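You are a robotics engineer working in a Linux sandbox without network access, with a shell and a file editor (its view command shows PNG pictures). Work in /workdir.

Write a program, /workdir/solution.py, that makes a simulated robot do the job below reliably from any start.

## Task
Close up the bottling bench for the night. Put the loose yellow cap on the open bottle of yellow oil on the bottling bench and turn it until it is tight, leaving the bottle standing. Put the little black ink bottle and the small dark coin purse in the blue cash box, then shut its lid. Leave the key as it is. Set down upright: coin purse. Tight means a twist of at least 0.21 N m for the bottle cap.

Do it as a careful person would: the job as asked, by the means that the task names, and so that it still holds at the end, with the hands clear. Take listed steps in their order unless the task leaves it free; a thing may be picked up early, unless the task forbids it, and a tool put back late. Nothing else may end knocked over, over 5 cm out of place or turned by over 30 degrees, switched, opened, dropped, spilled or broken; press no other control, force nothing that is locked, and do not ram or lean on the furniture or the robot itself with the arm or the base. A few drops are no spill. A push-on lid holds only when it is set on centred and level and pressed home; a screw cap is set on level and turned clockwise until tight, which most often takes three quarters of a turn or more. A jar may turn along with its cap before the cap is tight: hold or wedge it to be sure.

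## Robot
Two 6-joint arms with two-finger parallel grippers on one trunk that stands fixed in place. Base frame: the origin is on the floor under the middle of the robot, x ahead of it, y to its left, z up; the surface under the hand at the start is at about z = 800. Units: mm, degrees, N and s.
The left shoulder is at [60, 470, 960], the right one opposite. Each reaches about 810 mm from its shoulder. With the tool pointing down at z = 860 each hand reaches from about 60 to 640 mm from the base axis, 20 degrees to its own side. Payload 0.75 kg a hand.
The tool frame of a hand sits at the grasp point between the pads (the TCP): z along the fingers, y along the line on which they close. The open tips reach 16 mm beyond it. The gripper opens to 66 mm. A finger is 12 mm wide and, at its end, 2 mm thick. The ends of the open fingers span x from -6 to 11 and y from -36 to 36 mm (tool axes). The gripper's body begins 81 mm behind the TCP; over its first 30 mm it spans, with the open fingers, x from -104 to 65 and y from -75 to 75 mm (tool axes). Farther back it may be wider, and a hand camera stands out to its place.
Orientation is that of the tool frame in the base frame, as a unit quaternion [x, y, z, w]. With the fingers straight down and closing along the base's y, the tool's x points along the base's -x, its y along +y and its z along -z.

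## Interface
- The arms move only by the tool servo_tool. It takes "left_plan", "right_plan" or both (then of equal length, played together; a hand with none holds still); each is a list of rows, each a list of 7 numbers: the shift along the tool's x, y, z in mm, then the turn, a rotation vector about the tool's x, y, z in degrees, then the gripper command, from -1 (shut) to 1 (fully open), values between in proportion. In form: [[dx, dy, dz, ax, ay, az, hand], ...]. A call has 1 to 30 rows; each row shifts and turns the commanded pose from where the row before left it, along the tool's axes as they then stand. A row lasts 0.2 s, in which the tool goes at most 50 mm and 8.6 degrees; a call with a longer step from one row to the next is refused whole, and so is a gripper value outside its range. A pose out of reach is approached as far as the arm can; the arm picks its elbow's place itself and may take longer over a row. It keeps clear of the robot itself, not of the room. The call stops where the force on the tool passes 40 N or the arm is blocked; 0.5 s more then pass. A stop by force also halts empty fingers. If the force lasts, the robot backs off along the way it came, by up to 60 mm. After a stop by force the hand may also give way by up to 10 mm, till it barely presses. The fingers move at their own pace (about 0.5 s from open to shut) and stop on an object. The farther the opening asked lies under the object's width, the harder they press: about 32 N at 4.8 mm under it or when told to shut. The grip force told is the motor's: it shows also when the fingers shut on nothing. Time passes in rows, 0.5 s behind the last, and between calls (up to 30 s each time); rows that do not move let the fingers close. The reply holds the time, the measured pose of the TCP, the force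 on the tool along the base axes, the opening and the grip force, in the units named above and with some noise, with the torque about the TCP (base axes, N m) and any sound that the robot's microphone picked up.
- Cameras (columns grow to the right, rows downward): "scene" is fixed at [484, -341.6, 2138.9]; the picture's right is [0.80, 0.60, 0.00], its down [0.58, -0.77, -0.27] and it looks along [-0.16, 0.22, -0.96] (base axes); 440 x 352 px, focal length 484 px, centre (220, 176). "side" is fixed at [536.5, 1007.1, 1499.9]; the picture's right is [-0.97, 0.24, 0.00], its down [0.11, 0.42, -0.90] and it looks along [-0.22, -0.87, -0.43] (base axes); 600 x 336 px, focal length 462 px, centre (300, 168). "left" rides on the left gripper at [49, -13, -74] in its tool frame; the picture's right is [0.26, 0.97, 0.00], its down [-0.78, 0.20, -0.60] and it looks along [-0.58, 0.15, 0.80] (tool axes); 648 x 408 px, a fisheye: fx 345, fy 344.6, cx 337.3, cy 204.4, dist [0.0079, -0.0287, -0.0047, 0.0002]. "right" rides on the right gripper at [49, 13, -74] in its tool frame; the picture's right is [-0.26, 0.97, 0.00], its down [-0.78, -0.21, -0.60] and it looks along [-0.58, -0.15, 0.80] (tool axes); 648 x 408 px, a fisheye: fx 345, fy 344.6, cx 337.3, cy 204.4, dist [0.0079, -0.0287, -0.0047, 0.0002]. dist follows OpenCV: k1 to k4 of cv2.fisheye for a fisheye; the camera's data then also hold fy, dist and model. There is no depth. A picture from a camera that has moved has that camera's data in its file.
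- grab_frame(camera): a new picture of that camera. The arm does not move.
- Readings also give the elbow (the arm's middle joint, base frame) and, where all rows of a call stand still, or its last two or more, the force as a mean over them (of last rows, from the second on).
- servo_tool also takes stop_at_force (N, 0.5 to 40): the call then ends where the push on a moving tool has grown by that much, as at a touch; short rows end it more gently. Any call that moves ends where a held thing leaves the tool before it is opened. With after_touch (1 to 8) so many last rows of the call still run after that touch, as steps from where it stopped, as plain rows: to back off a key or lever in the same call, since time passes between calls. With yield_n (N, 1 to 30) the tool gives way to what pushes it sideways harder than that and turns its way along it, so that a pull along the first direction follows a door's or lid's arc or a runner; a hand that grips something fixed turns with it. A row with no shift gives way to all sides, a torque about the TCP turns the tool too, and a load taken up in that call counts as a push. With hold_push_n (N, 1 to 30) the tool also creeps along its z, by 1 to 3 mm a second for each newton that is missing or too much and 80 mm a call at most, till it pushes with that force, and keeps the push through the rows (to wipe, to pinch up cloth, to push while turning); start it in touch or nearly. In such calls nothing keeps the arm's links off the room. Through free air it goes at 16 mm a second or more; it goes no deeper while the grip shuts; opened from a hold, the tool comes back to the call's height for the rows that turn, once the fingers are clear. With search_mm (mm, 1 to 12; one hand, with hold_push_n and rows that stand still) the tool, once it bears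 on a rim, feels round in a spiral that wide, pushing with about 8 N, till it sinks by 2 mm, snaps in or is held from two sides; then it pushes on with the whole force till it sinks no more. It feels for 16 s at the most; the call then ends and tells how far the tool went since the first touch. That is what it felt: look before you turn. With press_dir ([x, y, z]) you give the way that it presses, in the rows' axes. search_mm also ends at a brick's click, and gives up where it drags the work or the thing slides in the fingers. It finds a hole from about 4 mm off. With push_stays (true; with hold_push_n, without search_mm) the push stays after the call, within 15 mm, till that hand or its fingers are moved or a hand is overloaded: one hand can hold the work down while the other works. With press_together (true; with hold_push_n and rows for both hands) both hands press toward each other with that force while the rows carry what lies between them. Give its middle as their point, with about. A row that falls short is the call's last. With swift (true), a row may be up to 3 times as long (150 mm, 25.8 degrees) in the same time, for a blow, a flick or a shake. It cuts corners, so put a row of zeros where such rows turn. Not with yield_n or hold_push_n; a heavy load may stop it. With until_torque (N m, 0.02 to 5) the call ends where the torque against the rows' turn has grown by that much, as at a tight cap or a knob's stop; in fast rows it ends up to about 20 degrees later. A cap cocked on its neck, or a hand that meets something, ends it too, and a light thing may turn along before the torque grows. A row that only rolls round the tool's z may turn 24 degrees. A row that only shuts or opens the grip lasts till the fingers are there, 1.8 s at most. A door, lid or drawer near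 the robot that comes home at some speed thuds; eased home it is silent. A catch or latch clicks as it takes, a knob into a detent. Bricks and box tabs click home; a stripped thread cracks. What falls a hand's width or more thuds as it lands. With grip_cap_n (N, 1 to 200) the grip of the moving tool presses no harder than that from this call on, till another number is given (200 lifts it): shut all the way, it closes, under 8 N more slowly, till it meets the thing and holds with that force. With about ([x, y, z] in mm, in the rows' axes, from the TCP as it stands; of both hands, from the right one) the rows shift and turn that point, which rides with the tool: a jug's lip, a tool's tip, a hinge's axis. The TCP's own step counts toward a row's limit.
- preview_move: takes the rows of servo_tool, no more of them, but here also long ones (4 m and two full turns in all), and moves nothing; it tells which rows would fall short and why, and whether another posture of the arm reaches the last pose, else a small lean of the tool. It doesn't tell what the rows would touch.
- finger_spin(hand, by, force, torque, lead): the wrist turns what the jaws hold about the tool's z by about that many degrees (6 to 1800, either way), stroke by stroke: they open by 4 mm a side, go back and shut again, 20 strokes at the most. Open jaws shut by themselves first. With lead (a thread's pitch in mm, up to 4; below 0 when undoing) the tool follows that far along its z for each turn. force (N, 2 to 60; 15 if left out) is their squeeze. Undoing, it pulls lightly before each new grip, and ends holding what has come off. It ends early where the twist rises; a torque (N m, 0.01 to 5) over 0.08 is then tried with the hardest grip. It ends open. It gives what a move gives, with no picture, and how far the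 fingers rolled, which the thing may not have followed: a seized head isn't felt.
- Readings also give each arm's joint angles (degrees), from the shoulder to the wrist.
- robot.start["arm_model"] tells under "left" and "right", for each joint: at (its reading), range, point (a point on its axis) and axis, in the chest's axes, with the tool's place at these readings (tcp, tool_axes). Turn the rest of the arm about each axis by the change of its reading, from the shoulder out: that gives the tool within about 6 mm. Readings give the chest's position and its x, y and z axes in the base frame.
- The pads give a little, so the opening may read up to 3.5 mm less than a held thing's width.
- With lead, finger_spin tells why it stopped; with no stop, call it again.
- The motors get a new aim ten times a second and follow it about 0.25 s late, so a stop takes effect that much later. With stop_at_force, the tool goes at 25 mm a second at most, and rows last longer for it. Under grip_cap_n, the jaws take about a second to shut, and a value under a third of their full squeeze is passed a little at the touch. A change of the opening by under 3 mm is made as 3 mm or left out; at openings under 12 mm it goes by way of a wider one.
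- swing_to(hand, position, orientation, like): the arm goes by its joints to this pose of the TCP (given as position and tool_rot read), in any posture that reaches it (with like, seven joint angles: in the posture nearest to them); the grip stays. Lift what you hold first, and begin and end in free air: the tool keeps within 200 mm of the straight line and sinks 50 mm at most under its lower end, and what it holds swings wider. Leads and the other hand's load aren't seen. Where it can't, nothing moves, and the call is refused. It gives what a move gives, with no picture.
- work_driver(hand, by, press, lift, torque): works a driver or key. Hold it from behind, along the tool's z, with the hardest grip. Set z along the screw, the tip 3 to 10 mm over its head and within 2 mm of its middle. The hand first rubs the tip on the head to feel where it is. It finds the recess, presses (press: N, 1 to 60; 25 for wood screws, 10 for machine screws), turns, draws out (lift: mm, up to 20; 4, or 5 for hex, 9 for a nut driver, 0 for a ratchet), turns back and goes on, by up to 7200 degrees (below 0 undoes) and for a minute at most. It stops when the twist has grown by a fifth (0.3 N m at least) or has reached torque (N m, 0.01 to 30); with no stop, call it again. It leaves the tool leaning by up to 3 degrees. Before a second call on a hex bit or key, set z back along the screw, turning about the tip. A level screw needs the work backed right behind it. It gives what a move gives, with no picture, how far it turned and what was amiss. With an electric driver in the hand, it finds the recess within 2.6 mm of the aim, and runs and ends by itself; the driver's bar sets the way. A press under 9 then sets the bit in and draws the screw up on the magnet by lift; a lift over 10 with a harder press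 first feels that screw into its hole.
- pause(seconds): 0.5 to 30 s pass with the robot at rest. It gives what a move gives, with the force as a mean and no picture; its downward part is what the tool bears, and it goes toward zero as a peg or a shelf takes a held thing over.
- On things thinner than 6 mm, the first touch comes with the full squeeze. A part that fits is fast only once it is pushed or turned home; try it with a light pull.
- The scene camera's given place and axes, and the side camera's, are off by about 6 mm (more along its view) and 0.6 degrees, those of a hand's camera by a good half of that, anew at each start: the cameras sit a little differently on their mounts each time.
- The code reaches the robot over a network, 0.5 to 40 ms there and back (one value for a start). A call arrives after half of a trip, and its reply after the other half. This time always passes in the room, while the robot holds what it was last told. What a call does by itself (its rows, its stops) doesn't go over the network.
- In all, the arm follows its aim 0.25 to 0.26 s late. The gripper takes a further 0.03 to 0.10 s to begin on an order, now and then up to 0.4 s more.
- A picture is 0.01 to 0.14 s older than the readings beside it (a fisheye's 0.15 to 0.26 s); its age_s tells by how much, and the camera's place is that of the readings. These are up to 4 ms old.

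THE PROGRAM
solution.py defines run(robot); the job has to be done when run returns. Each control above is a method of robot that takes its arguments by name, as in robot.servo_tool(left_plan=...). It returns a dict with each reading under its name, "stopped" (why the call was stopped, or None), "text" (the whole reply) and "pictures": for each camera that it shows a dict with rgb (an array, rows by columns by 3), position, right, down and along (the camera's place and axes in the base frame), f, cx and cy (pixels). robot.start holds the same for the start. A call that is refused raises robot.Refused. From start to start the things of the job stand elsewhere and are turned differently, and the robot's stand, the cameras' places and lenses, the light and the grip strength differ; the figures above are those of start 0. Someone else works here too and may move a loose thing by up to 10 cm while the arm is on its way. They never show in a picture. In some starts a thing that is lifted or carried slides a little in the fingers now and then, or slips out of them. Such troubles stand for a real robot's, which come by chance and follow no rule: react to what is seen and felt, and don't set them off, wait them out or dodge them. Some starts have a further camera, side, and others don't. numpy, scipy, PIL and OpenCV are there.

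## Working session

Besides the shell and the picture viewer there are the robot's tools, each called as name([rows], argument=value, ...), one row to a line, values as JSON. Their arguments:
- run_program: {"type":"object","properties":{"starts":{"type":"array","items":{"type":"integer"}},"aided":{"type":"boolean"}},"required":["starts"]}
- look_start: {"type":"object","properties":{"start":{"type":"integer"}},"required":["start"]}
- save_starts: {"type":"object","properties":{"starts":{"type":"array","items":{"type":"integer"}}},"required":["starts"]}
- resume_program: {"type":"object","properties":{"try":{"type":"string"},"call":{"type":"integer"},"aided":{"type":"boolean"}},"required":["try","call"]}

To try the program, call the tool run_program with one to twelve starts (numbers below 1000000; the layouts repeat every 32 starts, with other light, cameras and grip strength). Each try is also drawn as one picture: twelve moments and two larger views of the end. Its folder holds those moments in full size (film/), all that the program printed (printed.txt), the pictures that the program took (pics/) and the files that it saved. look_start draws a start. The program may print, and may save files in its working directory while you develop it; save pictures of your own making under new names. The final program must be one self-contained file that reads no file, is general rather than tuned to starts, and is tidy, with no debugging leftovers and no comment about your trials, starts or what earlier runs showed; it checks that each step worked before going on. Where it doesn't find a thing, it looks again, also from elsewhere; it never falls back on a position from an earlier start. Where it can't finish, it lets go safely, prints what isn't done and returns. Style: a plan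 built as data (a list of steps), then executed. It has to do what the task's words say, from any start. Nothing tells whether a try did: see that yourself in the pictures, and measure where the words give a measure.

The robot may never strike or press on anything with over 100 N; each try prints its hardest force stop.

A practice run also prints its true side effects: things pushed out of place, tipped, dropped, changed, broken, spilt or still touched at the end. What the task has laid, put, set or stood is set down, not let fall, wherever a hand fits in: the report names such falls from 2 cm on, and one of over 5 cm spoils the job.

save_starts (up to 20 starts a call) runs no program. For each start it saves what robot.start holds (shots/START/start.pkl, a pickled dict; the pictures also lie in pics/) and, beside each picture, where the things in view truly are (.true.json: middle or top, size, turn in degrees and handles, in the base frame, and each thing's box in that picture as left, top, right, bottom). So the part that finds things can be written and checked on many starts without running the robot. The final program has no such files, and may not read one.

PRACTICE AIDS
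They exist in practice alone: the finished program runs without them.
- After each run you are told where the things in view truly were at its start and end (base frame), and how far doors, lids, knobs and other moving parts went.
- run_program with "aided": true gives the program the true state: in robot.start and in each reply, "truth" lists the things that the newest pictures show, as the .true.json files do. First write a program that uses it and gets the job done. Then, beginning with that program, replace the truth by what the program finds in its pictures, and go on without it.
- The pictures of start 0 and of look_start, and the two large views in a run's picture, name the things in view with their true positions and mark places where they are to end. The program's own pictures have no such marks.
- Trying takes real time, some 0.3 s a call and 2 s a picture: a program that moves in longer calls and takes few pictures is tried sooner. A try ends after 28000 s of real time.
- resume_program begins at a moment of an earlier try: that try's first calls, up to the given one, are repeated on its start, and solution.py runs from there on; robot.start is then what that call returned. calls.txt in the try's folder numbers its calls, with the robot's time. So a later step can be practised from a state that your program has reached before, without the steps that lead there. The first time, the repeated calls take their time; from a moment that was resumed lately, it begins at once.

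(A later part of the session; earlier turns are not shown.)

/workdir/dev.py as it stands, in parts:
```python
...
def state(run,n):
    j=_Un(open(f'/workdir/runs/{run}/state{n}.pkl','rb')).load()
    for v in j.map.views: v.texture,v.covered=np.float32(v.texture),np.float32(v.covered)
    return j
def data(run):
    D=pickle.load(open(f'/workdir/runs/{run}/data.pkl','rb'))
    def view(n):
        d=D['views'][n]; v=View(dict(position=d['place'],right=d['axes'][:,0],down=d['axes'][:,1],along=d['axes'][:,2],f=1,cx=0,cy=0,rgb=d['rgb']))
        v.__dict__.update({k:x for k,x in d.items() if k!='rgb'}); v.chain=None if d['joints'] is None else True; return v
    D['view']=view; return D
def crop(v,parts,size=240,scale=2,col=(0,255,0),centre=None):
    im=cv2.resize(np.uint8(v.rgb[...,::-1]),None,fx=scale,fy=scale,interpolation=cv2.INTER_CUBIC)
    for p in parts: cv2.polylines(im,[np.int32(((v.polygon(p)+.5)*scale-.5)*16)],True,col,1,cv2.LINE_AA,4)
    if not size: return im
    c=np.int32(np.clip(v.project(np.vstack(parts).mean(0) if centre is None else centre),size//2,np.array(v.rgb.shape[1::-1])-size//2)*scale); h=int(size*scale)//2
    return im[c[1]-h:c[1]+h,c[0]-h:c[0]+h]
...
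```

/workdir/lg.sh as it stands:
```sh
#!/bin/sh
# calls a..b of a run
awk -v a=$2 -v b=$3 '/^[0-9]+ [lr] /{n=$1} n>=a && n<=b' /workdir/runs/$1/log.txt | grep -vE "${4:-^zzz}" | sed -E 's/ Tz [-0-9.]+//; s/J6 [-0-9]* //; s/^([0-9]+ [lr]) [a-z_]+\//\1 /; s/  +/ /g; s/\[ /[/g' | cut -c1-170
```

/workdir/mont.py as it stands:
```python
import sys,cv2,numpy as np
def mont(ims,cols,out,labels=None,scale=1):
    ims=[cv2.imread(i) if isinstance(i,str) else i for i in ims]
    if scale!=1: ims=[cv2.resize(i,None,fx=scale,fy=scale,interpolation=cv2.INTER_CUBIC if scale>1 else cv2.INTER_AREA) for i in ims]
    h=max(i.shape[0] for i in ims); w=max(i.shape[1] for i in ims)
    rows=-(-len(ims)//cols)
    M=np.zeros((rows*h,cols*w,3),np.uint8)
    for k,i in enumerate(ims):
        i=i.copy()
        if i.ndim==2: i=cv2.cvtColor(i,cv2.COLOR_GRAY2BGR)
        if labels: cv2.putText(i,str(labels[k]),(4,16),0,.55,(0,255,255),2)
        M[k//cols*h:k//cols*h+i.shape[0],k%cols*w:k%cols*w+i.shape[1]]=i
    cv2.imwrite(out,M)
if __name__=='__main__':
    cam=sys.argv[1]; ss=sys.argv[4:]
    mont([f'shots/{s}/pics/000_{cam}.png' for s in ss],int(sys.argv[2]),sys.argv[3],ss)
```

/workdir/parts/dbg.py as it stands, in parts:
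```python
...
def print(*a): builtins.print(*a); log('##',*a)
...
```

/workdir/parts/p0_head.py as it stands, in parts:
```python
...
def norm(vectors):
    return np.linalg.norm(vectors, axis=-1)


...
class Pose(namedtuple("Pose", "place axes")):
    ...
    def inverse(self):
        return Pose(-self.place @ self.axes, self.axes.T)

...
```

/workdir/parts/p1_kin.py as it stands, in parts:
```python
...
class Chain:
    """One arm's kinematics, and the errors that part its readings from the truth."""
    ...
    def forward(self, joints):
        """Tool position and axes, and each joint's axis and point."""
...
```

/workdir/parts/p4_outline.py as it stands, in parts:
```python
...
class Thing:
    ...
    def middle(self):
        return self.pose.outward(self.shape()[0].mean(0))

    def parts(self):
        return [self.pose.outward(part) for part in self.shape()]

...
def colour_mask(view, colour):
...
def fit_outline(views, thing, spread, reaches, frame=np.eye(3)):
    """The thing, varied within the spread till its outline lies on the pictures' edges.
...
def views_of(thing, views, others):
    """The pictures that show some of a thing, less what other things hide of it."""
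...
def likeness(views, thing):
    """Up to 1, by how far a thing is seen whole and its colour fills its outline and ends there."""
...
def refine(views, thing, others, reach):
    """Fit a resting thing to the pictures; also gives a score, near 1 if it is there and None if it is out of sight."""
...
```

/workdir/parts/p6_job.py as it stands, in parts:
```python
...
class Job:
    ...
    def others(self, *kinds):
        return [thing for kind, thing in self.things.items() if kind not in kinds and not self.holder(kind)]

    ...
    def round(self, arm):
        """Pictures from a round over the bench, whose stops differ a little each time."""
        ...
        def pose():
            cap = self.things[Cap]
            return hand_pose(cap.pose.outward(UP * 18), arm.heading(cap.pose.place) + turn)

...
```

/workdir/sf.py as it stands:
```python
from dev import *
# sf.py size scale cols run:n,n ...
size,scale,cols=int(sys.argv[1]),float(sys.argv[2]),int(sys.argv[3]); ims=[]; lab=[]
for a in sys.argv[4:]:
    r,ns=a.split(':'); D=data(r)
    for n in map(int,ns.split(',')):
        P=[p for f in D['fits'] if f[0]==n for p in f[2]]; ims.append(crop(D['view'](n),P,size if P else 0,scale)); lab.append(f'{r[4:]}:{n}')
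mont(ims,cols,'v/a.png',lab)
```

View /workdir/v/a.png

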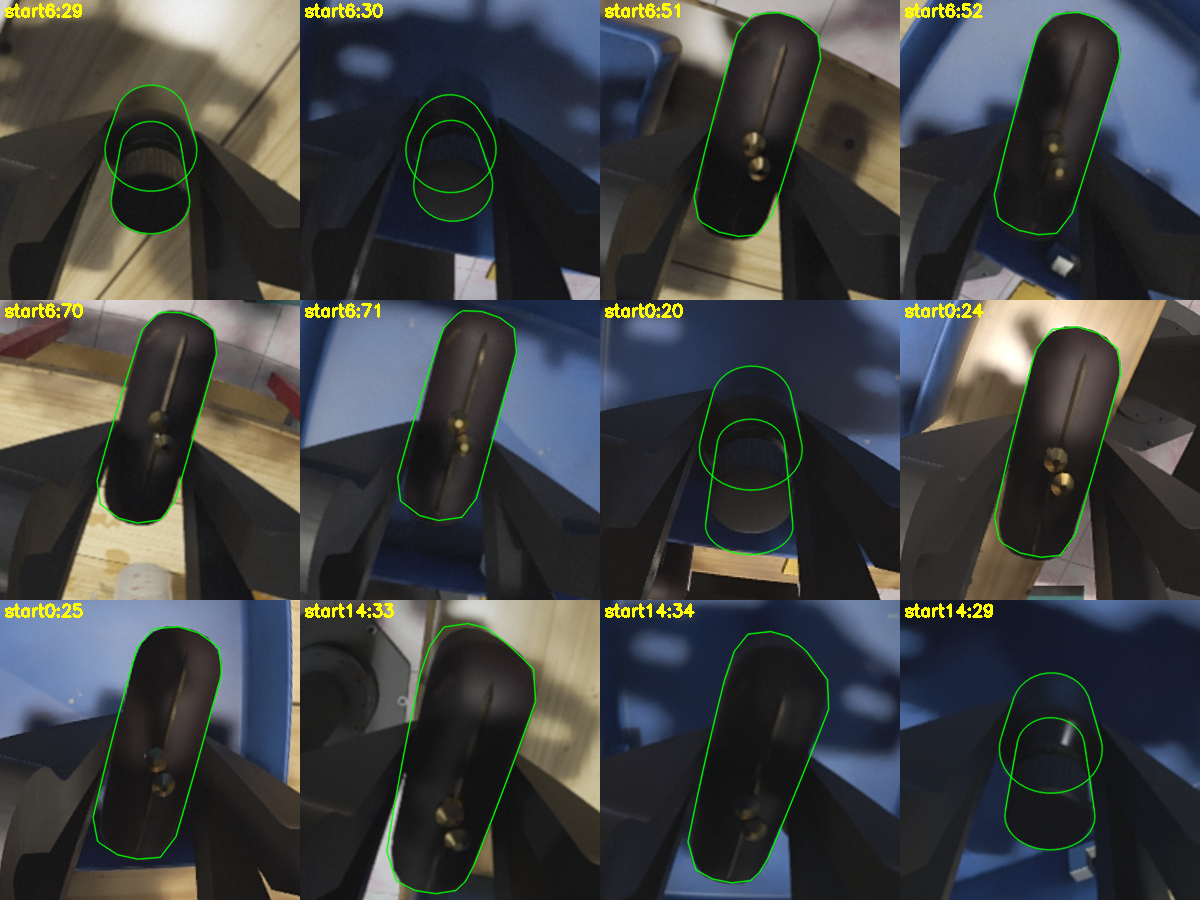

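```bash
cd /workdir && grep -nE "^##|STEP|saved|opt" runs/022_start6/log.txt | cut -c1-190; ./lg.sh 022_start6 283 345 "search|refine|round|visit|move_to/sweep" | head -70
```

```text
2:STEP survey 
33:  saved 39
34:STEP fetch_bottle 
35:  saved 39
36:STEP seat_cap 
37:  opt take the bottle cap [  39.8   -23.92    0.      8.5  -135.83] [14. 59. 22. 22.]
61:  opt look into the bottle [58.77] [33.]
67:  opt put the bottle cap down [-114.24] [14. 56.]
129:  saved 123
130:STEP tighten_cap 
231:  saved 225
232:STEP return_bottle 
233:  saved 225
234:STEP open_lid 
235:  saved 225
236:STEP stow ink bottle coin purse 
237:  opt take the coin purse None
238:  opt take the ink bottle [137.45  -2.35   0.    20.78 -54.55 -30.2  161.77] [21. 28. 35. 38.]
265:  opt put the ink bottle down [-51.07 -24.55 163.29] [24. 23.]
300:  saved 281
301:STEP stow coin purse 
302:  opt take the coin purse None
303:## Trying to stow the purse: no room to take the coin purse.
337:  saved 323
338:STEP stow coin purse 
339:  opt take the coin purse [ -5.47  -7.66   8.59  43.76 -57.   -23.38 -83.  ] [23. 22.  5. 19.]
365:  opt put the coin purse down [-54.32 -15.03 -70.64] [26. 27.]
374:## Trying to stow the purse: something holds the left hand back.
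406:  saved 396
407:STEP stow coin purse 
410:  opt put the coin purse down [-42.87 -13.71 -93.46] [24. 33.]
442:  saved 427
443:STEP shut_lid 
444:  opt take the lid [  0.2    0.16  92.05  84.93 117.36  27.51  11.93] [15. 27. 51. 15. 29. 15. 29. 16. 28. 30. 31.]
483:## Trying to shut the lid: stopped in row 5 (right hand): the arm was blocked (hand on something outside); the commanded pose is now the measured one.
519:  saved 507
520:STEP shut_lid 
521:## Trying to shut the lid: the cash box is not to be seen.
552:  saved 546
553:STEP shut_lid 
554:## Trying to shut the lid: the cash box is not to be seen.
585:  saved 585
586:STEP shut_lid 
587:## Trying to shut the lid: the cash box is not to be seen.
618:  saved 624
619:STEP empty_hands 
620:## Not done: shut the lid.
283 l sweep [418.5 9.1 879.1] lag [0 3 -7] F [-12 17 -2] w 40.0 
284 l grip [418.5 9.1 879.1] lag [0 3 -7] F [-11 17 -2] w 40.0 
 saved 323
STEP stow coin purse 
 opt take the coin purse [-5.47 -7.66 8.59 43.76 -57. -23.38 -83. ] [23. 22. 5. 19.]
324 l grip [249.9 501.2 1160.2] lag [3 1 0] F [11 0 11] w 40.0 
327 l glide [386. 120. 891.5] lag [3 2 4] F [4 -3 7] w 40.0 
328 l glide [383.5 120.8 881.6] lag [2 0 2] F [3 -4 7] w 40.0 
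329 l glide [383.2 121.2 878. ] lag [1 0 3] F [3 -4 6] w 40.0 
330 l glide [384.8 120.8 870.7] lag [2 -1 3] F [2 -2 5] w 40.0 
331 l glide [384.6 121.2 863.3] lag [2 0 1] F [6 -5 6] w 40.0 
332 l glide [384. 119.9 861.1] lag [2 0 3] F [2 -2 5] w 40.0 
333 l glide [384.3 120.3 858.4] lag [2 0 3] F [3 -5 6] w 40.0 
334 l glide [384.3 120.3 856.7] lag [2 0 3] F [2 -3 6] w 40.0 
335 l glide [384. 121.2 851.9] lag [2 1 2] F [0 1 5] w 40.0 
337 l grip [384.1 121.1 852. ] lag [2 1 2] F [3 -2 7] w 22.3 coin purse[373 120 833 7 0]
338 l glide [383.2 122.1 852.2] lag [0 3 -13] F [0 0 -4] w 22.3 coin purse[372 122 833 7 0]
339 l glide [380.3 122.8 860.4] lag [-4 5 -23] F [-2 2 -10] w 22.3 coin purse[369 123 841 7 1]
340 l glide [383.6 120. 871. ] lag [-4 4 -23] F [-2 1 -9] w 22.3 coin purse[373 119 852 6 0]
341 l glide [383. 120.3 878.7] lag [-5 3 -22] F [-1 2 -9] w 22.3 coin purse[372 120 859 7 0]
342 l glide [383.9 121.5 883.5] lag [-5 3 -23] F [-2 2 -10] w 22.3 coin purse[373 121 864 7 0]
343 l glide [384.9 121.3 890.9] lag [-4 3 -23] F [-2 1 -9] w 22.3 coin purse[374 121 871 7 0]
344 l glide [384.7 121.2 898.9] lag [-3 3 -21] F [2 -3 -7] w 22.3 coin purse[374 121 879 7 0]
 fit 51 carry/measure_load coin purse [379.2 121.8 842.6] d [2.1 1.4 -4.7] yaw 6 tilt 9.3 state 0.0 sup 0.78
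 held [6.04 0.97 29.52] [16.85 0.92 -54.76]
 opt put the coin purse down [-54.32 -15.03 -70.64] [26. 27.]
```

```bash
cd /workdir && sed -n '366,374p;407,441p;445,483p' runs/022_start6/log.txt | sed -E 's/ Tz [-0-9.]+//; s/J6 [-0-9]* //; s/^([0-9]+ [lr]) [a-z_]+\//\1 /; s/  +/ /g; s/\[ /[/g' | cut -c1-150; head -1 runs/022_start6/log.txt; ls runs/022_start6/film
```

```text
346 l sweep [364.7 136.4 945.9] lag [0 0 -15] F [14 -15 1] w 22.3 coin purse[357 132 925 10 15]
348 l sweep [390.3 31.9 944.7] lag [0 1 -5] F [-12 23 -5] w 22.3 coin purse[402 41 927 -120 17]
349 l sweep [416.1 7. 905.8] lag [0 0 5] F [-15 24 3] w 22.3 coin purse[431 12 889 -160 10] ink[439 5 828 -19 0]
 fit 52 move/measure_load coin purse [430.9 10.9 850.5] d [0.2 0.3 -0.8] yaw -162 tilt 0.5 state 0.0 sup 0.94
 held [6.07 0.7 30.35] [17.17 0.57 -54.66]
351 l glide [417.3 5.4 905.6] lag [2 -2 14] F [-15 25 7] w 22.3 coin purse[432 11 889 -160 11] ink[440 3 828 -18 0]
352 l glide [418.4 4.9 905.2] lag [5 -5 27] F [11 -20 25] w 22.3 coin purse[433 10 889 -160 11] ink[442 2 828 -18 0]
353 l glide [418.7 4.7 905.2] lag [9 -8 51] F [0 -3 34] w 22.3 coin purse[434 10 889 -160 11] ink[442 1 828 -18 0]
## Trying to stow the purse: something holds the left hand back.
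STEP stow coin purse 
 fit 70 carry/measure_load coin purse [259.8 499. 1099.2] d [2.4 -0.9 -5. ] yaw -3 tilt 29.7 state 0.0 sup 0.54
 held [3.71 -0.17 35.4 ] [28.35 0.91 -49.78]
 opt put the coin purse down [-42.87 -13.71 -93.46] [24. 33.]
399 l sweep [358.1 28.1 965.9] lag [0 2 -5] F [-3 9 1] w 22.3 coin purse[384 25 950 -177 31]
400 l sweep [411.5 -0.3 906.5] lag [0 -1 3] F [-11 21 4] w 22.3 coin purse[434 -1 885 178 18] ink[455 -4 828 -18 0]
 fit 71 move/measure_load coin purse [431.6 -0.5 849.6] d [-0.1 0.1 -0.1] yaw 175 tilt 2.1 state 0.0 sup 0.71
 held [3.53 -0.28 35.44] [30.86 1.31 -48.26]
402 l glide [412.8 -1.9 903.9] lag [3 -3 10] F [-2 0 12] w 22.3 coin purse[435 -2 883 178 18] ink[463 -6 828 -18 0]
403 l glide [409.3 2.1 882.4] lag [2 -1 -1] F [2 -5 6] w 22.3 coin purse[433 2 862 179 21] ink[489 -8 828 -18 0]
404 l glide [409.4 2.2 879.4] lag [2 2 -17] F [7 -14 0] w 22.3 coin purse[433 2 860 179 22]
405 l glide [408.3 -0.9 878.4] lag [1 2 -18] F [6 -10 -1] w 22.3 coin purse[432 -1 859 178 23]
406 l glide [409.1 -0.2 873.5] lag [2 2 -17] F [9 -17 -2] w 22.3 coin purse[433 -1 855 179 24]
407 l lower [408.5 -0.7 872.7] lag [2 1 -16] F [6 -10 -2] w 22.3 coin purse[433 -1 854 179 24]
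408 l lower [406.4 -0.6 870.4] lag [0 0 -15] F [-2 2 -3] w 22.3 coin purse[430 -1 851 179 23]
409 l lower [407. -0.2 870.3] lag [-1 0 -11] F [-4 8 -1] w 22.3 coin purse[431 -1 851 179 23]
410 l lower [408.6 0.6 870.6] lag [0 1 -6] F [-10 20 1] w 22.3 coin purse[433 0 852 179 23]
411 l lower [408.7 0.8 867.6] lag [0 2 -4] F [-9 17 0] w 22.3 coin purse[433 0 848 180 23]
412 l lower [409.3 -0.3 867.2] lag [1 2 -2] F [-3 4 5] w 22.3 coin purse[433 -1 848 179 24]
413 l lower [409.4 -0.8 867.2] lag [2 1 3] F [-3 8 8] w 22.3 
414 l lower [409.5 -1.1 867. ] lag [4 0 9] F [-6 13 9] w 22.3 coin purse[434 -2 848 179 24] ink[490 -8 828 -18 0]
415 l lower [409.5 -0.9 866.9] lag [1 0 -5] F [-5 11 1] w 22.3 
416 l grip [408.9 -0.3 866.5] lag [0 1 -5] F [-6 11 0] w 40.3 coin purse[432 -3 836 176 0] ink[492 -8 828 -17 0]
417 l glide [408.3 1.7 866.4] lag [-1 3 -14] F [-8 15 -2] w 40.3 
418 l glide [408.9 0.4 869.3] lag [-1 4 -24] F [-4 8 -7] w 40.3 
419 l glide [408.6 0.8 873.6] lag [-1 4 -30] F [0 3 -10] w 40.3 
420 l glide [409.3 -1.6 885.2] lag [-1 3 -30] F [-2 3 -9] w 40.3 
421 l glide [409.9 0.5 888.6] lag [0 4 -31] F [-1 3 -8] w 40.3 
422 l glide [409.8 -0.9 896. ] lag [0 3 -29] F [4 -8 -6] w 40.3 
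423 l glide [409.9 -1.3 899.6] lag [0 2 -27] F [6 -13 -5] w 40.3 
424 l glide [408.3 -0.5 900.3] lag [-1 3 -30] F [-1 1 -10] w 40.3 
425 l glide [409.7 -0.6 907. ] lag [0 3 -31] F [-2 3 -10] w 40.3 
426 l glide [410.9 -1.5 915.9] lag [1 1 -26] F [11 -23 -2] w 40.3 
 fit 72 confirm/refine coin purse [430.9 -4.1 804. ] d [0.8 -3. 0. ] yaw 176 tilt 0.0 state 0.0 sup 1.0
 refine coin purse [430.89 -4.07 804. ] 0.0 0.78
428 l sweep [406.9 50.9 949. ] lag [0 -3 -20] F [8 -19 -2] w 40.3 
429 l sweep [251.8 499.7 1159.6] lag [5 0 -1] F [10 0 10] w 40.3 
430 r grip [253. -504.7 1161.3] lag [6 -5 1] F [9 0 9] w 66.1 
431 r sweep [505.4 -161.6 1064.3] lag [1 -7 1] F [-21 -12 -9] w 66.1 
432 r glide [506.8 -156.8 1062.2] lag [4 -5 7] F [6 3 8] w 66.1 
433 r glide [505. -153.7 1049.4] lag [3 -4 4] F [8 3 8] w 66.1 
434 r glide [504.3 -149.9 1047.5] lag [1 -3 5] F [-1 -2 4] w 66.1 
435 r glide [506.7 -148. 1042.4] lag [2 -3 7] F [7 2 7] w 66.1 
436 r glide [505.7 -144. 1035.3] lag [2 -2 8] F [5 2 8] w 66.1 
437 r glide [506.5 -142. 1028.4] lag [2 -3 8] F [5 2 7] w 66.1 
438 r glide [507.1 -137.8 1017.9] lag [3 -3 3] F [8 4 6] w 66.1 
439 r glide [505.9 -135.2 1015.9] lag [1 -5 1] F [-21 -13 -7] w 66.1 
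440 r swing_lid [502.3 -132.7 1014.9] lag [5 -2 -14] F [24 12 6] w 66.1 
441 r swing_lid [493.5 -133.8 1014. ] lag [4 -1 -14] F [22 13 6] w 66.1 
442 r swing_lid [487.3 -134.1 1013.2] lag [4 -1 -13] F [20 13 6] w 66.1 
443 r swing_lid [481.3 -134.6 1010.6] lag [3 -1 -13] F [19 13 4] w 66.1 lid[74.6]
444 r swing_lid [475.9 -134.3 1008.4] lag [4 -1 -12] F [18 13 5] w 66.1 lid[65.2]
445 r swing_lid [469. -133.9 1005. ] lag [3 -1 -12] F [18 12 3] w 66.1 lid[57.1] cash box[444 -43 829 -91 0]
446 r swing_lid [465. -134.2 1002.8] lag [4 -1 -12] F [17 13 3] w 66.1 lid[55.4]
447 r swing_lid [456.8 -134.3 999.7] lag [3 -1 -12] F [17 14 3] w 66.1 lid[52.4]
448 r swing_lid [452.9 -134.3 997.3] lag [3 -1 -11] F [15 12 4] w 66.1 lid[50.8]
449 r swing_lid [446.7 -135.2 993. ] lag [3 -1 -11] F [15 13 3] w 66.1 lid[48.1] cash box[445 -43 829 -91 0]
450 r swing_lid [441.6 -134.9 989.1] lag [2 -1 -12] F [14 13 2] w 66.1 lid[45.8]
451 r swing_lid [436.6 -134.2 986.3] lag [2 -1 -11] F [13 14 2] w 66.1 lid[43.8]
452 r swing_lid [431.9 -134.2 981.7] lag [3 0 -11] F [12 13 2] w 66.1 lid[41.4]
453 r swing_lid [426. -135.3 977.5] lag [2 -1 -11] F [12 14 0] w 66.1 lid[38.9]
454 r swing_lid [421.9 -135.6 973.8] lag [2 -1 -10] F [10 14 1] w 66.1 lid[36.8]
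455 r swing_lid [418.5 -135.6 970.2] lag [2 -1 -9] F [11 13 0] w 66.1 lid[35.0]
456 r swing_lid [412.8 -135.9 964.1] lag [2 -2 -8] F [9 13 0] w 66.1 lid[32.1]
457 r swing_lid [408.9 -135.7 960.9] lag [1 -2 -2] F [6 10 2] w 66.1 lid[30.2]
458 r swing_lid [406.4 -135.2 958. ] lag [2 -1 6] F [0 0 3] w 66.1 lid[28.8]
459 r swing_lid [400.5 -136.4 949.1] lag [1 -1 6] F [1 4 4] w 66.1 lid[25.1]
460 r swing_lid [398.9 -135.2 943. ] lag [2 1 5] F [-3 -4 2] w 66.1 ink[492 -8 828 -16 0] lid[22.9]
461 r swing_lid [394.7 -136.1 939. ] lag [1 1 6] F [2 2 3] w 66.1 coin purse[432 -4 836 176 0] lid[21.4]
462 r swing_lid [392. -135.9 932.8] lag [1 3 6] F [2 3 3] w 66.1 coin purse[433 -4 836 176 0] ink[493 -8 828 -16 0] lid[20.2] cash box[446 -44 829 -90
463 r swing_lid [388.5 -137.8 926.2] lag [0 2 5] F [-1 0 3] w 66.1 coin purse[433 -5 836 177 0] ink[494 -9 828 -15 0] lid[18.8] cash box[447 -45 829 -
464 r swing_lid [389.8 -138.8 924.9] lag [4 1 8] F [4 5 3] w 66.1 coin purse[434 -7 836 178 0] ink[494 -10 828 -14 0] lid[19.3] cash box[449 -47 829 -
465 r swing_lid [392.3 -141.1 926.2] lag [0 0 0] F [0 0 0] w 66.1 coin purse[434 -9 836 179 0] ink[494 -10 828 -13 0] lid[19.6] cash box[449 -48 829 -
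## Trying to shut the lid: stopped in row 5 (right hand): the arm was blocked (hand on something outside); the commanded pose is now the measured one.
oil[389 -364 912 81 0] coin purse[373 120 832 7 0] ink[550 180 824 -90 0] lid[76.0] key[90.0] cash box[445 -43 829 -91 0] cap[470 -350 807 -90 0]
00_0s.png
01_42s.png
02_101s.png
03_144s.png
04_200s.png
05_282s.png
06_365s.png
07_509s.png
08_722s.png
09_871s.png
10_968s.png
11_1093s.png
```

```bash
cd /workdir && cat > t22.py <<'E'
from dev import *
D=data('022_start6'); j=state('022_start6',427); a=j.arms[0]
print(a.chain.limits.T)
for r in D['joints']:
    if 'swing_lid' in r[1]: print(r[2],r[3]-r[2])
E
python3 t22.py | tail -14; grep -n "^46[3-6]" runs/022_start6/calls.txt | cut -c1-100; ls runs/022_start6
```

```text
[ 47.46  10.69  94.87 -17.2   46.3  139.64] [-0.47  1.53 -0.51  0.96  0.32 -0.97]
[ 48.83  10.18  96.9  -21.16  45.28 143.64] [-0.4   1.52 -0.59  1.02  0.65 -1.09]
[ 50.19   9.9   98.8  -25.39  44.1  148.33] [-0.48  1.31 -0.41  1.23  0.42 -1.37]
[ 51.69   9.97 100.34 -29.87  43.74 153.39] [-0.59  1.19 -0.52  1.29  0.37 -1.32]
[ 53.21  10.14 102.05 -34.23  43.45 158.26] [-0.46  0.93 -0.11  0.69  0.05 -0.68]
[ 54.47  10.95 103.15 -38.    43.7  162.63] [-0.47  0.13  0.08  0.82 -0.29 -0.81]
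[ 55.84  12.08 104.35 -42.25  44.19 167.8 ] [-0.51 -0.63 -0.24  0.89 -0.26 -1.17]
[ 57.21  12.79 105.95 -46.41  44.56 173.19] [-0.27 -0.78  0.03  0.42 -0.22 -0.21]
[ 58.26  13.52 106.84 -49.87  45.16 177.17] [-0.51 -0.56 -0.55  1.66 -0.33 -1.95]
[ 59.74  14.01 108.47 -54.78  46.11 168.98] [-0.31 -0.82  0.09  0.22 -0.94  0.45]
[ 60.73  15.13 108.76 -56.88  47.75 160.98] [-0.22 -0.67 -0.22  0.41 -0.79  0.32]
[ 61.78  15.96 109.87 -60.19  48.79 152.98] [-0.14 -0.68 -0.03  0.25 -0.79  0.39]
[ 62.79  17.08 110.37 -62.97  50.14 144.98] [-0.53 -0.96 -0.3   0.21 -0.71  3.59]
[ 62.35  16.47 110.09 -64.39  50.56 148.71] [0. 0. 0. 0. 0. 0.]
463:463 813.9 s servo_tool
464:464 815.4 s servo_tool
465:465 816.8 s servo_tool
466:466 818.3 s servo_tool
calls.txt
data.pkl
film
film.png
log.txt
pics
printed.txt
solution.py
state123.pkl
state225.pkl
state281.pkl
state323.pkl
state39.pkl
state396.pkl
state427.pkl
state507.pkl
state546.pkl
state585.pkl
state624.pkl
```

```bash
cd /workdir && python3 t22.py | head -2; ./lg.sh 022_start30 362 370 | head -20; grep -nE "^##|STEP|opt" runs/022_start30/log.txt | cut -c1-170; cat t8.py | head -40
```

```text
[[-175. -104.    2. -175. -105. -175.]
 [ 175.   70.  178.  175.  126.  175.]]
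362 l glide [369.1 -87.9 868.4] lag [0 3 -22] F [6 -16 0] w 40.9 
363 l glide [369.3 -88.6 873.2] lag [0 3 -24] F [12 -29 2] w 40.9 
364 l glide [369.1 -87.9 871.8] lag [-1 3 -31] F [12 -28 -3] w 40.9 
 fit 38 confirm/refine ink bottle [371.5 -88.2 804. ] d [1.2 -0.4 0. ] yaw 142 tilt 0.0 state 0.0 sup 0.99
 refine ink bottle [371.45 -88.16 804. ] 0.0 0.53
 saved 365
STEP stow coin purse 
 opt take the coin purse [95.12 -3.83 -0.54 31.79 -64.16 21.91 -13.19] [19. 24. 49. 49.]
366 l grip [369.1 -87.9 871.8] lag [-1 3 -31] F [13 -28 -2] w 40.9 
367 l move_to [370.2 -86.8 877.5] lag [0 0 0] F [-4 9 -2] w 40.9 stopped in row 3 (left hand): the force on the tool passed its limit at 40 N (the readings are from after
## Trying to stow the purse: stopped in row 3 (left hand): the force on the tool passed its limit at 40 N (the readings are from after the stop); the commanded pose is no
368 r sweep [254.1 -501.9 1160.6] lag [2 -1 0] F [-8 4 -11] w 45.2 
369 l sweep [369.5 -86.9 875.2] lag [-1 1 -12] F [14 -32 0] w 40.9 
370 l grip [369.5 -86.9 875.2] lag [-1 1 -12] F [14 -33 2] w 40.9 
2:STEP survey 
34:STEP fetch_bottle 
36:STEP seat_cap 
37:  opt take the bottle cap [ -91.98   -3.22    0.      8.5  -162.93] [14. 59. 21. 21.]
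60:  opt look into the bottle [-70.64] [49.]
68:  opt put the bottle cap down [-114.24] [14. 59.]
110:STEP tighten_cap 
213:STEP return_bottle 
215:STEP open_lid 
216:  opt take the coin purse [-70.21  43.61 -17.76  45.66 400.6  400.35 -87.99] [96. 48. 93. 11. 21.]
246:  opt put the coin purse down [ 400.14  399.86 -159.13] [96. 23. 23.]
285:  opt take the lid [  1.75  -0.44 -51.88  89.68  93.72  29.01  27.43] [16. 91. 27. 16. 90. 27. 16. 89. 27. 16. 88. 27. 30. 25.]
322:STEP stow ink bottle coin purse 
323:  opt take the coin purse [ -58.32   -4.36    0.67   34.37  -63.75   22.38 -153.15] [22. 21. 78. 76.]
324:  opt take the ink bottle [-113.2    25.63    0.     19.53   -8.74   -6.39  146.73] [23. 20. 26. 51. 74.]
353:  opt put the ink bottle down [ -1.61  -0.29 152.81] [27. 20. 22.]
388:STEP stow coin purse 
389:  opt take the coin purse [ 95.12  -3.83  -0.54  31.79 -64.16  21.91 -13.19] [19. 24. 49. 49.]
392:## Trying to stow the purse: stopped in row 3 (left hand): the force on the tool passed its limit at 40 N (the readings are from after the stop); the commanded pose i
428:STEP stow coin purse 
429:  opt take the coin purse [  5.79   8.1    0.13  31.95 -57.42   8.3  163.37] [22. 29. 67. 70.]
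457:  opt put the coin purse down [-55.71   7.93 162.06] [23. 33.]
496:STEP shut_lid 
497:  opt take the lid [   1.1    -0.38 -138.6     5.24    4.03   29.05   28.09] [15. 26. 22. 15. 27. 22. 15. 22. 15. 22. 26. 29.]
578:STEP empty_hands 
579:## The bench is closed up.
from dev import *
import json
class Rob: pass
def job(k):
    r=Rob(); r.start=pickle.load(open(f'shots/{k}/start.pkl','rb')); J=Job(r)
    T=sum([json.load(open(f))['things'] for f in glob.glob(f'shots/{k}/pics/*.true.json')],[])
    T+=sum([json.load(open(f))['things'] for f in glob.glob(f'shots/{k+32}/pics/*.true.json')],[])
    if os.path.exists(f'runs/014_start{k}'): T+=sum([l['truth'] or [] for l in pickle.load(open(f'runs/014_start{k}/data.pkl','rb'))['log']],[])
    for K in(CashBox,Bottle,Cap,Purse,Ink):
        if tr(T,K.name): J.things[K]=truthing(T,K)
    J.things[CashBox].state=float(os.environ.get("LID",76))
    return J
def desc(a,p):
    return 'lean %.0f J'%(180-tilt(p.axes))+str(np.int32(a.reach(p)[0][3:]))
if __name__=='__main__':
  for k in eval(sys.argv[1]):
    if k==1: continue
    J=job(k); a=J.arms[1]; box=J.things[CashBox]; out=[]
    res=None
    for i,K in enumerate((Purse,Ink,Purse)):
        t0=time.process_time(); t=J.things[K]
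        try:
            g,goal=J.plan_grasp(a,t,J.in_box(t,res)); h=t.at(g.inverse()); S=J.solids(K); res=None
            if i==0: res=a.balls(a.reach(goal@g)[0],h,40); continue
            out.append(f'{desc(a,t.pose@g)} pick {a.room(t.pose@g,S,None,t.width+16):.0f} place {a.room(goal@g,S,h,38):.0f} {a.room((goal@g).shifted(UP*45),S,h,38):.0f} {np.int32(np.round(box.pose.inward(goal.place)[:2]))} {np.int32(a.reach(goal@g)[0][3:])} {time.process_time()-t0:.0f}s'); J.things[K]=t.at(goal)
        except Failed as e: out.append('FAIL '+str(e))
    print(k,np.int32(box.pose.place[:2]),round(bearing(box.pose.axes[:,0])),' | '.join(out),flush=True)
```

```bash
cd /workdir && cat > t23.py <<'E'
from dev import *
rows=[]
for r in ('022_start30','022_start6','022_start5','022_start7'):
    D=data(r); C={s:Chain(D['start'],s) for s in('left','right')}
    for s,w,aim,j,h,F,T in D['joints']:
        if 'twist' in w or 'lower' in w: continue
        p,ax=C[s].forward(j)[:2]; rows.append((j[2],C[s].inverse(p,ax)[1],norm(F),j[4]))
R=np.array(rows)
for lo in range(15,130,5):
    m=(R[:,0]>=lo)&(R[:,0]<lo+5)
    if m.any(): print(lo,m.sum(),'spare %.0f'%R[m,1].mean(),np.percentile(R[m,2],[50,90,100]))
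E
python3 t23.py; grep -h "stopped" runs/02*/log.txt runs/019*/log.txt | cut -c1-330
```

```text
15 2 spare 1 [7.24 8.73 9.1 ]
20 1 spare 3 [26.18 26.18 26.18]
25 5 spare 7 [16.1  26.87 30.16]
30 26 spare 11 [29.   35.81 39.71]
35 54 spare 16 [23.58 35.48 39.39]
40 36 spare 23 [18.64 34.96 38.78]
45 57 spare 31 [15.42 33.23 36.84]
50 111 spare 39 [18.9  29.13 34.05]
55 51 spare 49 [24.49 29.11 31.63]
60 34 spare 61 [16.71 27.18 28.5 ]
65 91 spare 73 [10.6  25.07 27.03]
70 143 spare 85 [18.54 22.53 26.49]
75 160 spare 99 [14.65 21.4  24.29]
80 116 spare 113 [15.95 20.21 22.08]
85 100 spare 129 [15.91 19.2  21.27]
90 69 spare 145 [14.87 17.53 20.47]
95 231 spare 163 [12.75 15.02 18.51]
100 12 spare 183 [15.18 17.95 18.81]
105 26 spare 205 [ 8.4  17.2  18.05]
110 38 spare 219 [ 8.78 15.1  17.21]
115 29 spare 239 [10.16 14.42 15.73]
120 42 spare 264 [ 9.18 13.98 15.6 ]
125 6 spare 289 [13.13 13.55 13.58]
367 l pick/move_to [370.2 -86.8 877.5] lag [0 0 0] J6 61 F [-4  9 -2] Tz -0.07 w 40.9  stopped in row 3 (left hand): the force on the tool passed its limit at 40 N (the readings are from after the stop); the commanded pose is now the measured one
## Trying to stow the purse: stopped in row 3 (left hand): the force on the tool passed its limit at 40 N (the readings are from after the stop); the commanded pose is now the measured one.
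465 r shut_lid/swing_lid [ 392.3 -141.1  926.2] lag [0 0 0] J6 149 F [0 0 0] Tz -0.19 w 66.1 coin purse[434 -9 836 179 0] ink[494 -10 828 -13 0] lid[19.6] cash box[449 -48 829 -87 0] stopped in row 5 (right hand): the arm was blocked (hand on something outside); the commanded pose is now the measured one
## Trying to shut the lid: stopped in row 5 (right hand): the arm was blocked (hand on something outside); the commanded pose is now the measured one.
201 r move_to/sweep [ 565.5 -227.5  929.6] lag [0 0 0] J6 -136 F [19  9  6] Tz 0.06 w 44.4  stopped in row 24 (right hand): the force on the tool passed its limit at 41 N (the readings are from after the stop); the commanded pose is now the measured one
## Trying to tighten the cap: stopped in row 24 (right hand): the force on the tool passed its limit at 41 N (the readings are from after the stop); the commanded pose is now the measured one.
253 r move_to/sweep [ 563.3 -228.8  929.8] lag [0 0 0] J6 -137 F [18  7  8] Tz 0.09 w 44.4  stopped in row 24 (right hand): the force on the tool passed its limit at 44 N (the readings are from after the stop); the commanded pose is now the measured one
## Trying to tighten the cap: stopped in row 24 (right hand): the force on the tool passed its limit at 44 N (the readings are from after the stop); the commanded pose is now the measured one.
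304 r move_to/sweep [ 563.6 -229.5  929.5] lag [0 0 0] J6 -137 F [19 10  7] Tz 0.1 w 44.4  stopped in row 24 (right hand): the force on the tool passed its limit at 42 N (the readings are from after the stop); the commanded pose is now the measured one
## Trying to tighten the cap: stopped in row 24 (right hand): the force on the tool passed its limit at 42 N (the readings are from after the stop); the commanded pose is now the measured one.
```

```bash
cd /workdir && grep -E "oil bottle|opt take the oil" runs/022_start5/log.txt runs/022_start7/log.txt | cut -c10-190 | head -40; head -1 runs/022_start5/log.txt;  head -1 runs/022_start7/log.txt; python3 sf.py 0 0.75 2 022_start5:17,35 022_start7:17,18,19
```

```text
start5/log.txt:  search oil bottle [ 580.3  -209.03  800.  ] 0 0 146.96 0.67
start5/log.txt:  opt take the oil bottle [   0.89   21.38    0.    218.    530.5  -322.89   18.63] [53. 22. 20. 39. 51. 70. 65. 22.]
start5/log.txt:  fit 17 confirm/refine oil bottle [ 569.9 -211.4  800. ] d [-10.4  -2.4  10. ] yaw 0 tilt 0.0 state 166.9 sup 0.9
start5/log.txt:  refine oil bottle [ 569.88 -211.4   800.  ] 166.86 0.14
start5/log.txt:## Trying to bring the bottle in reach: the oil bottle is not seen where it should be.
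start5/log.txt:  refine oil bottle [ 579.71 -209.1   800.  ] 148.74 0.61
start5/log.txt:  opt take the oil bottle [  -6.16   21.58    0.    218.    530.67 -323.99   87.12] [53. 22. 21. 38. 52. 36. 66. 23.]
start5/log.txt:  fit 35 confirm/refine oil bottle [ 571.9 -209.5  800. ] d [-7.8 -0.4  7. ] yaw 0 tilt 0.0 state 162.7 sup 0.89
start5/log.txt:  refine oil bottle [ 571.93 -209.47  800.  ] 162.69 0.14
start5/log.txt:## Trying to bring the bottle in reach: the oil bottle is not seen where it should be.
start5/log.txt:  refine oil bottle [ 580.38 -208.85  800.  ] 147.03 0.61
start5/log.txt:  opt take the oil bottle [   8.08   21.95    0.    218.    530.62 -324.38    9.63] [54. 22. 21. 39. 52. 71. 66. 23.]
start5/log.txt:  fit 53 confirm/refine oil bottle [ 570.5 -212.7  800. ] d [-9.9 -3.8  9.8] yaw 0 tilt 0.0 state 166.6 sup 0.89
start5/log.txt:  refine oil bottle [ 570.5  -212.69  800.  ] 166.59 0.14
start5/log.txt:## Trying to bring the bottle in reach: the oil bottle is not seen where it should be.
start5/log.txt:  refine oil bottle [ 580.2  -209.27  800.  ] 147.21 0.66
start5/log.txt:  opt take the oil bottle [   4.02   21.43    0.    218.    531.18 -324.64  -38.47] [54. 22. 21. 39. 52. 71. 65. 22.]
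start5/log.txt:  fit 71 confirm/refine oil bottle [ 569.9 -212.3  800. ] d [-10.3  -3.   10.4] yaw 0 tilt 0.0 state 167.9 sup 0.93
start5/log.txt:  refine oil bottle [ 569.91 -212.3   800.  ] 167.92 0.14
start5/log.txt:## Trying to bring the bottle in reach: the oil bottle is not seen where it should be.
start5/log.txt:  refine oil bottle [ 580.99 -209.05  800.  ] 147.05 0.64
start7/log.txt:  search oil bottle [ 500.39 -218.53  800.  ] 0 0 148.89 0.69
start7/log.txt:  opt take the oil bottle [ 152.38   -1.19    0.    218.    487.14 -221.23  101.28] [37. 22. 24. 33. 32. 36. 50. 21.]
start7/log.txt:  fit 17 confirm/refine oil bottle [ 496.4 -216.7  800. ] d [-4.   1.9 -1.2] yaw 0 tilt 0.0 state 146.6 sup 0.82
start7/log.txt:  refine oil bottle [ 496.39 -216.66  800.  ] 146.56 0.53
start7/log.txt:  fit 18 confirm/refine oil bottle [ 496.5 -217.   800. ] d [-3.9  1.5 -0.8] yaw 0 tilt 0.0 state 147.4 sup 0.88
start7/log.txt:  refine oil bottle [ 496.53 -217.    800.  ] 147.35 0.52
start7/log.txt:  opt put the oil bottle down [ 488.57 -224.62  -15.08] [38. 22. 23. 36. 36. 39.]
start7/log.txt:  fit 19 confirm/refine oil bottle [ 492.9 -229.9  800. ] d [ 4.3 -5.3  6. ] yaw -15 tilt 0.0 state 159.4 sup 0.84
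start7/log.txt:  refine oil bottle [ 492.88 -229.95  800.  ] 159.45 0.43
start7/log.txt:  refine oil bottle [ 493.62 -228.27  800.  ] 149.24 0.62
start7/log.txt:  refine oil bottle [ 494.57 -227.71  800.  ] 148.41 0.68
start7/log.txt:  refine oil bottle [ 494.15 -227.94  800.  ] 150.11 0.69
start7/log.txt:  refine oil bottle [ 494.15 -227.94  800.  ] 150.25 0.64
oil[577 -212 912 162 0] coin purse[477 212 832 -178 0] ink[550 280 824 -90 0] lid[76.0] key[90.0] cash box[433 24 829 -113 0]
oil[499 -218 912 98 0] coin purse[367 262 832 -45 0] ink[500 230 824 -90 0] lid[76.0] cash box[412 -23 829 78 0] key[90.0] cap[420 -300 807 -90 0]
```

View /workdir/v/a.png

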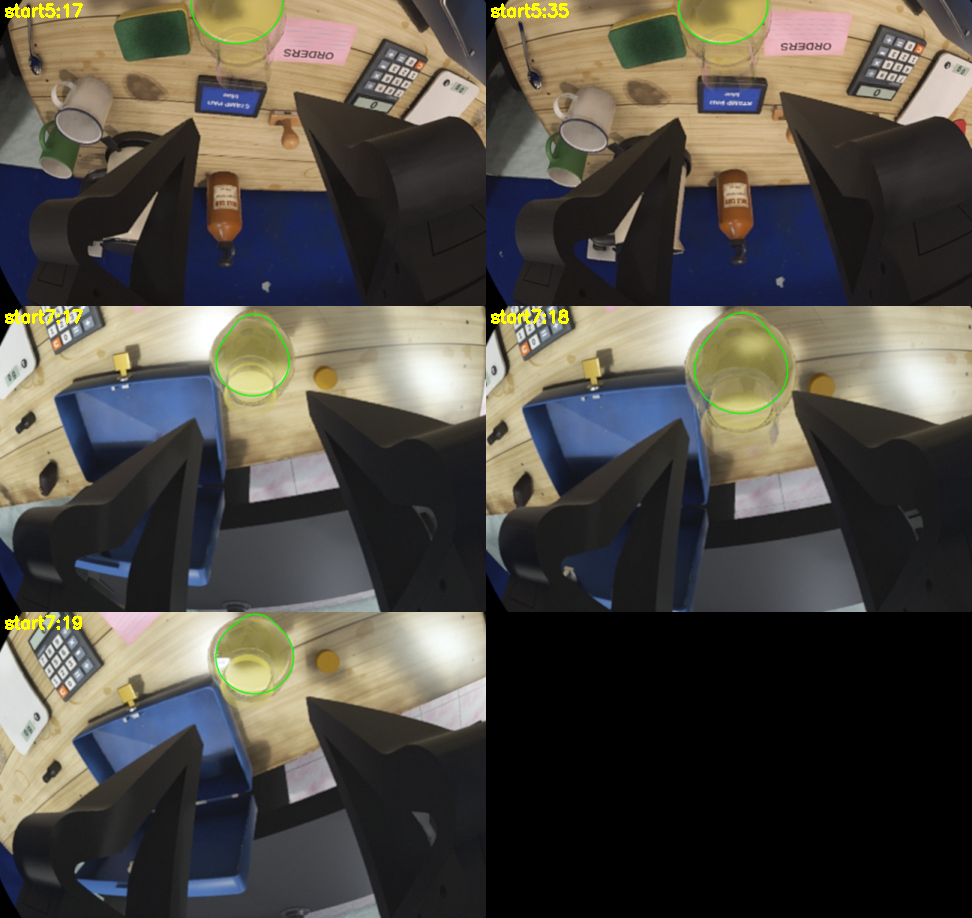

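```bash
cd /workdir && cat > t24.py <<'E'
from dev import *
ims=[];lab=[]
for r,n,rng in (('022_start6',281,range(32,49)),('022_start30',365,range(39,56))):
    D=data(r); j=state(r,n); V=[D['view'](k) for k in rng]; t=j.things[Ink]; O=j.others(Ink)
    u,s=refine(V,t,O,8); print(u.pose.place,t.pose.place,s)
    W=views_of(u,V,O); print(fit_outline(W,u,[2,2,0,0,0,0,0],(2,))[1],likeness(W,u),[round(likeness([w],u),2) for w in W])
    for w in W[:6]:
        ims.append(crop(w,[],80,2.4,centre=u.middle())); lab.append(str(w.n))
    for w in W[:6]:
        x=copy.copy(w); x.rgb=np.where(colour_mask(w,'dark')[...,None],np.float32([255,0,0]),w.rgb); ims.append(crop(x,u.parts(),80,2.4)); lab.append('')
mont(ims,6,'v/a.png',lab)
E
python3 t24.py
```

```text
[433.46   7.92 804.  ] [427.92   8.04 804.  ] 0.25862045103336473
0.9826388888888888 0.2631897169526821 [np.float64(0.08), np.float64(0.23), np.float64(0.23), np.float64(0.2), np.float64(0.01), np.float64(0.27), np.float64(0.23), np.float64(0.29), np.float64(0.25), np.float64(0.2)]
[370.37 -87.57 804.  ] [371.45 -88.16 804.  ] 0.2578291263710502
0.9766355140186916 0.2639972872890179 [np.float64(0.02), np.float64(0.28), np.float64(0.35), np.float64(0.25), np.float64(0.22), np.float64(0.29)]
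```

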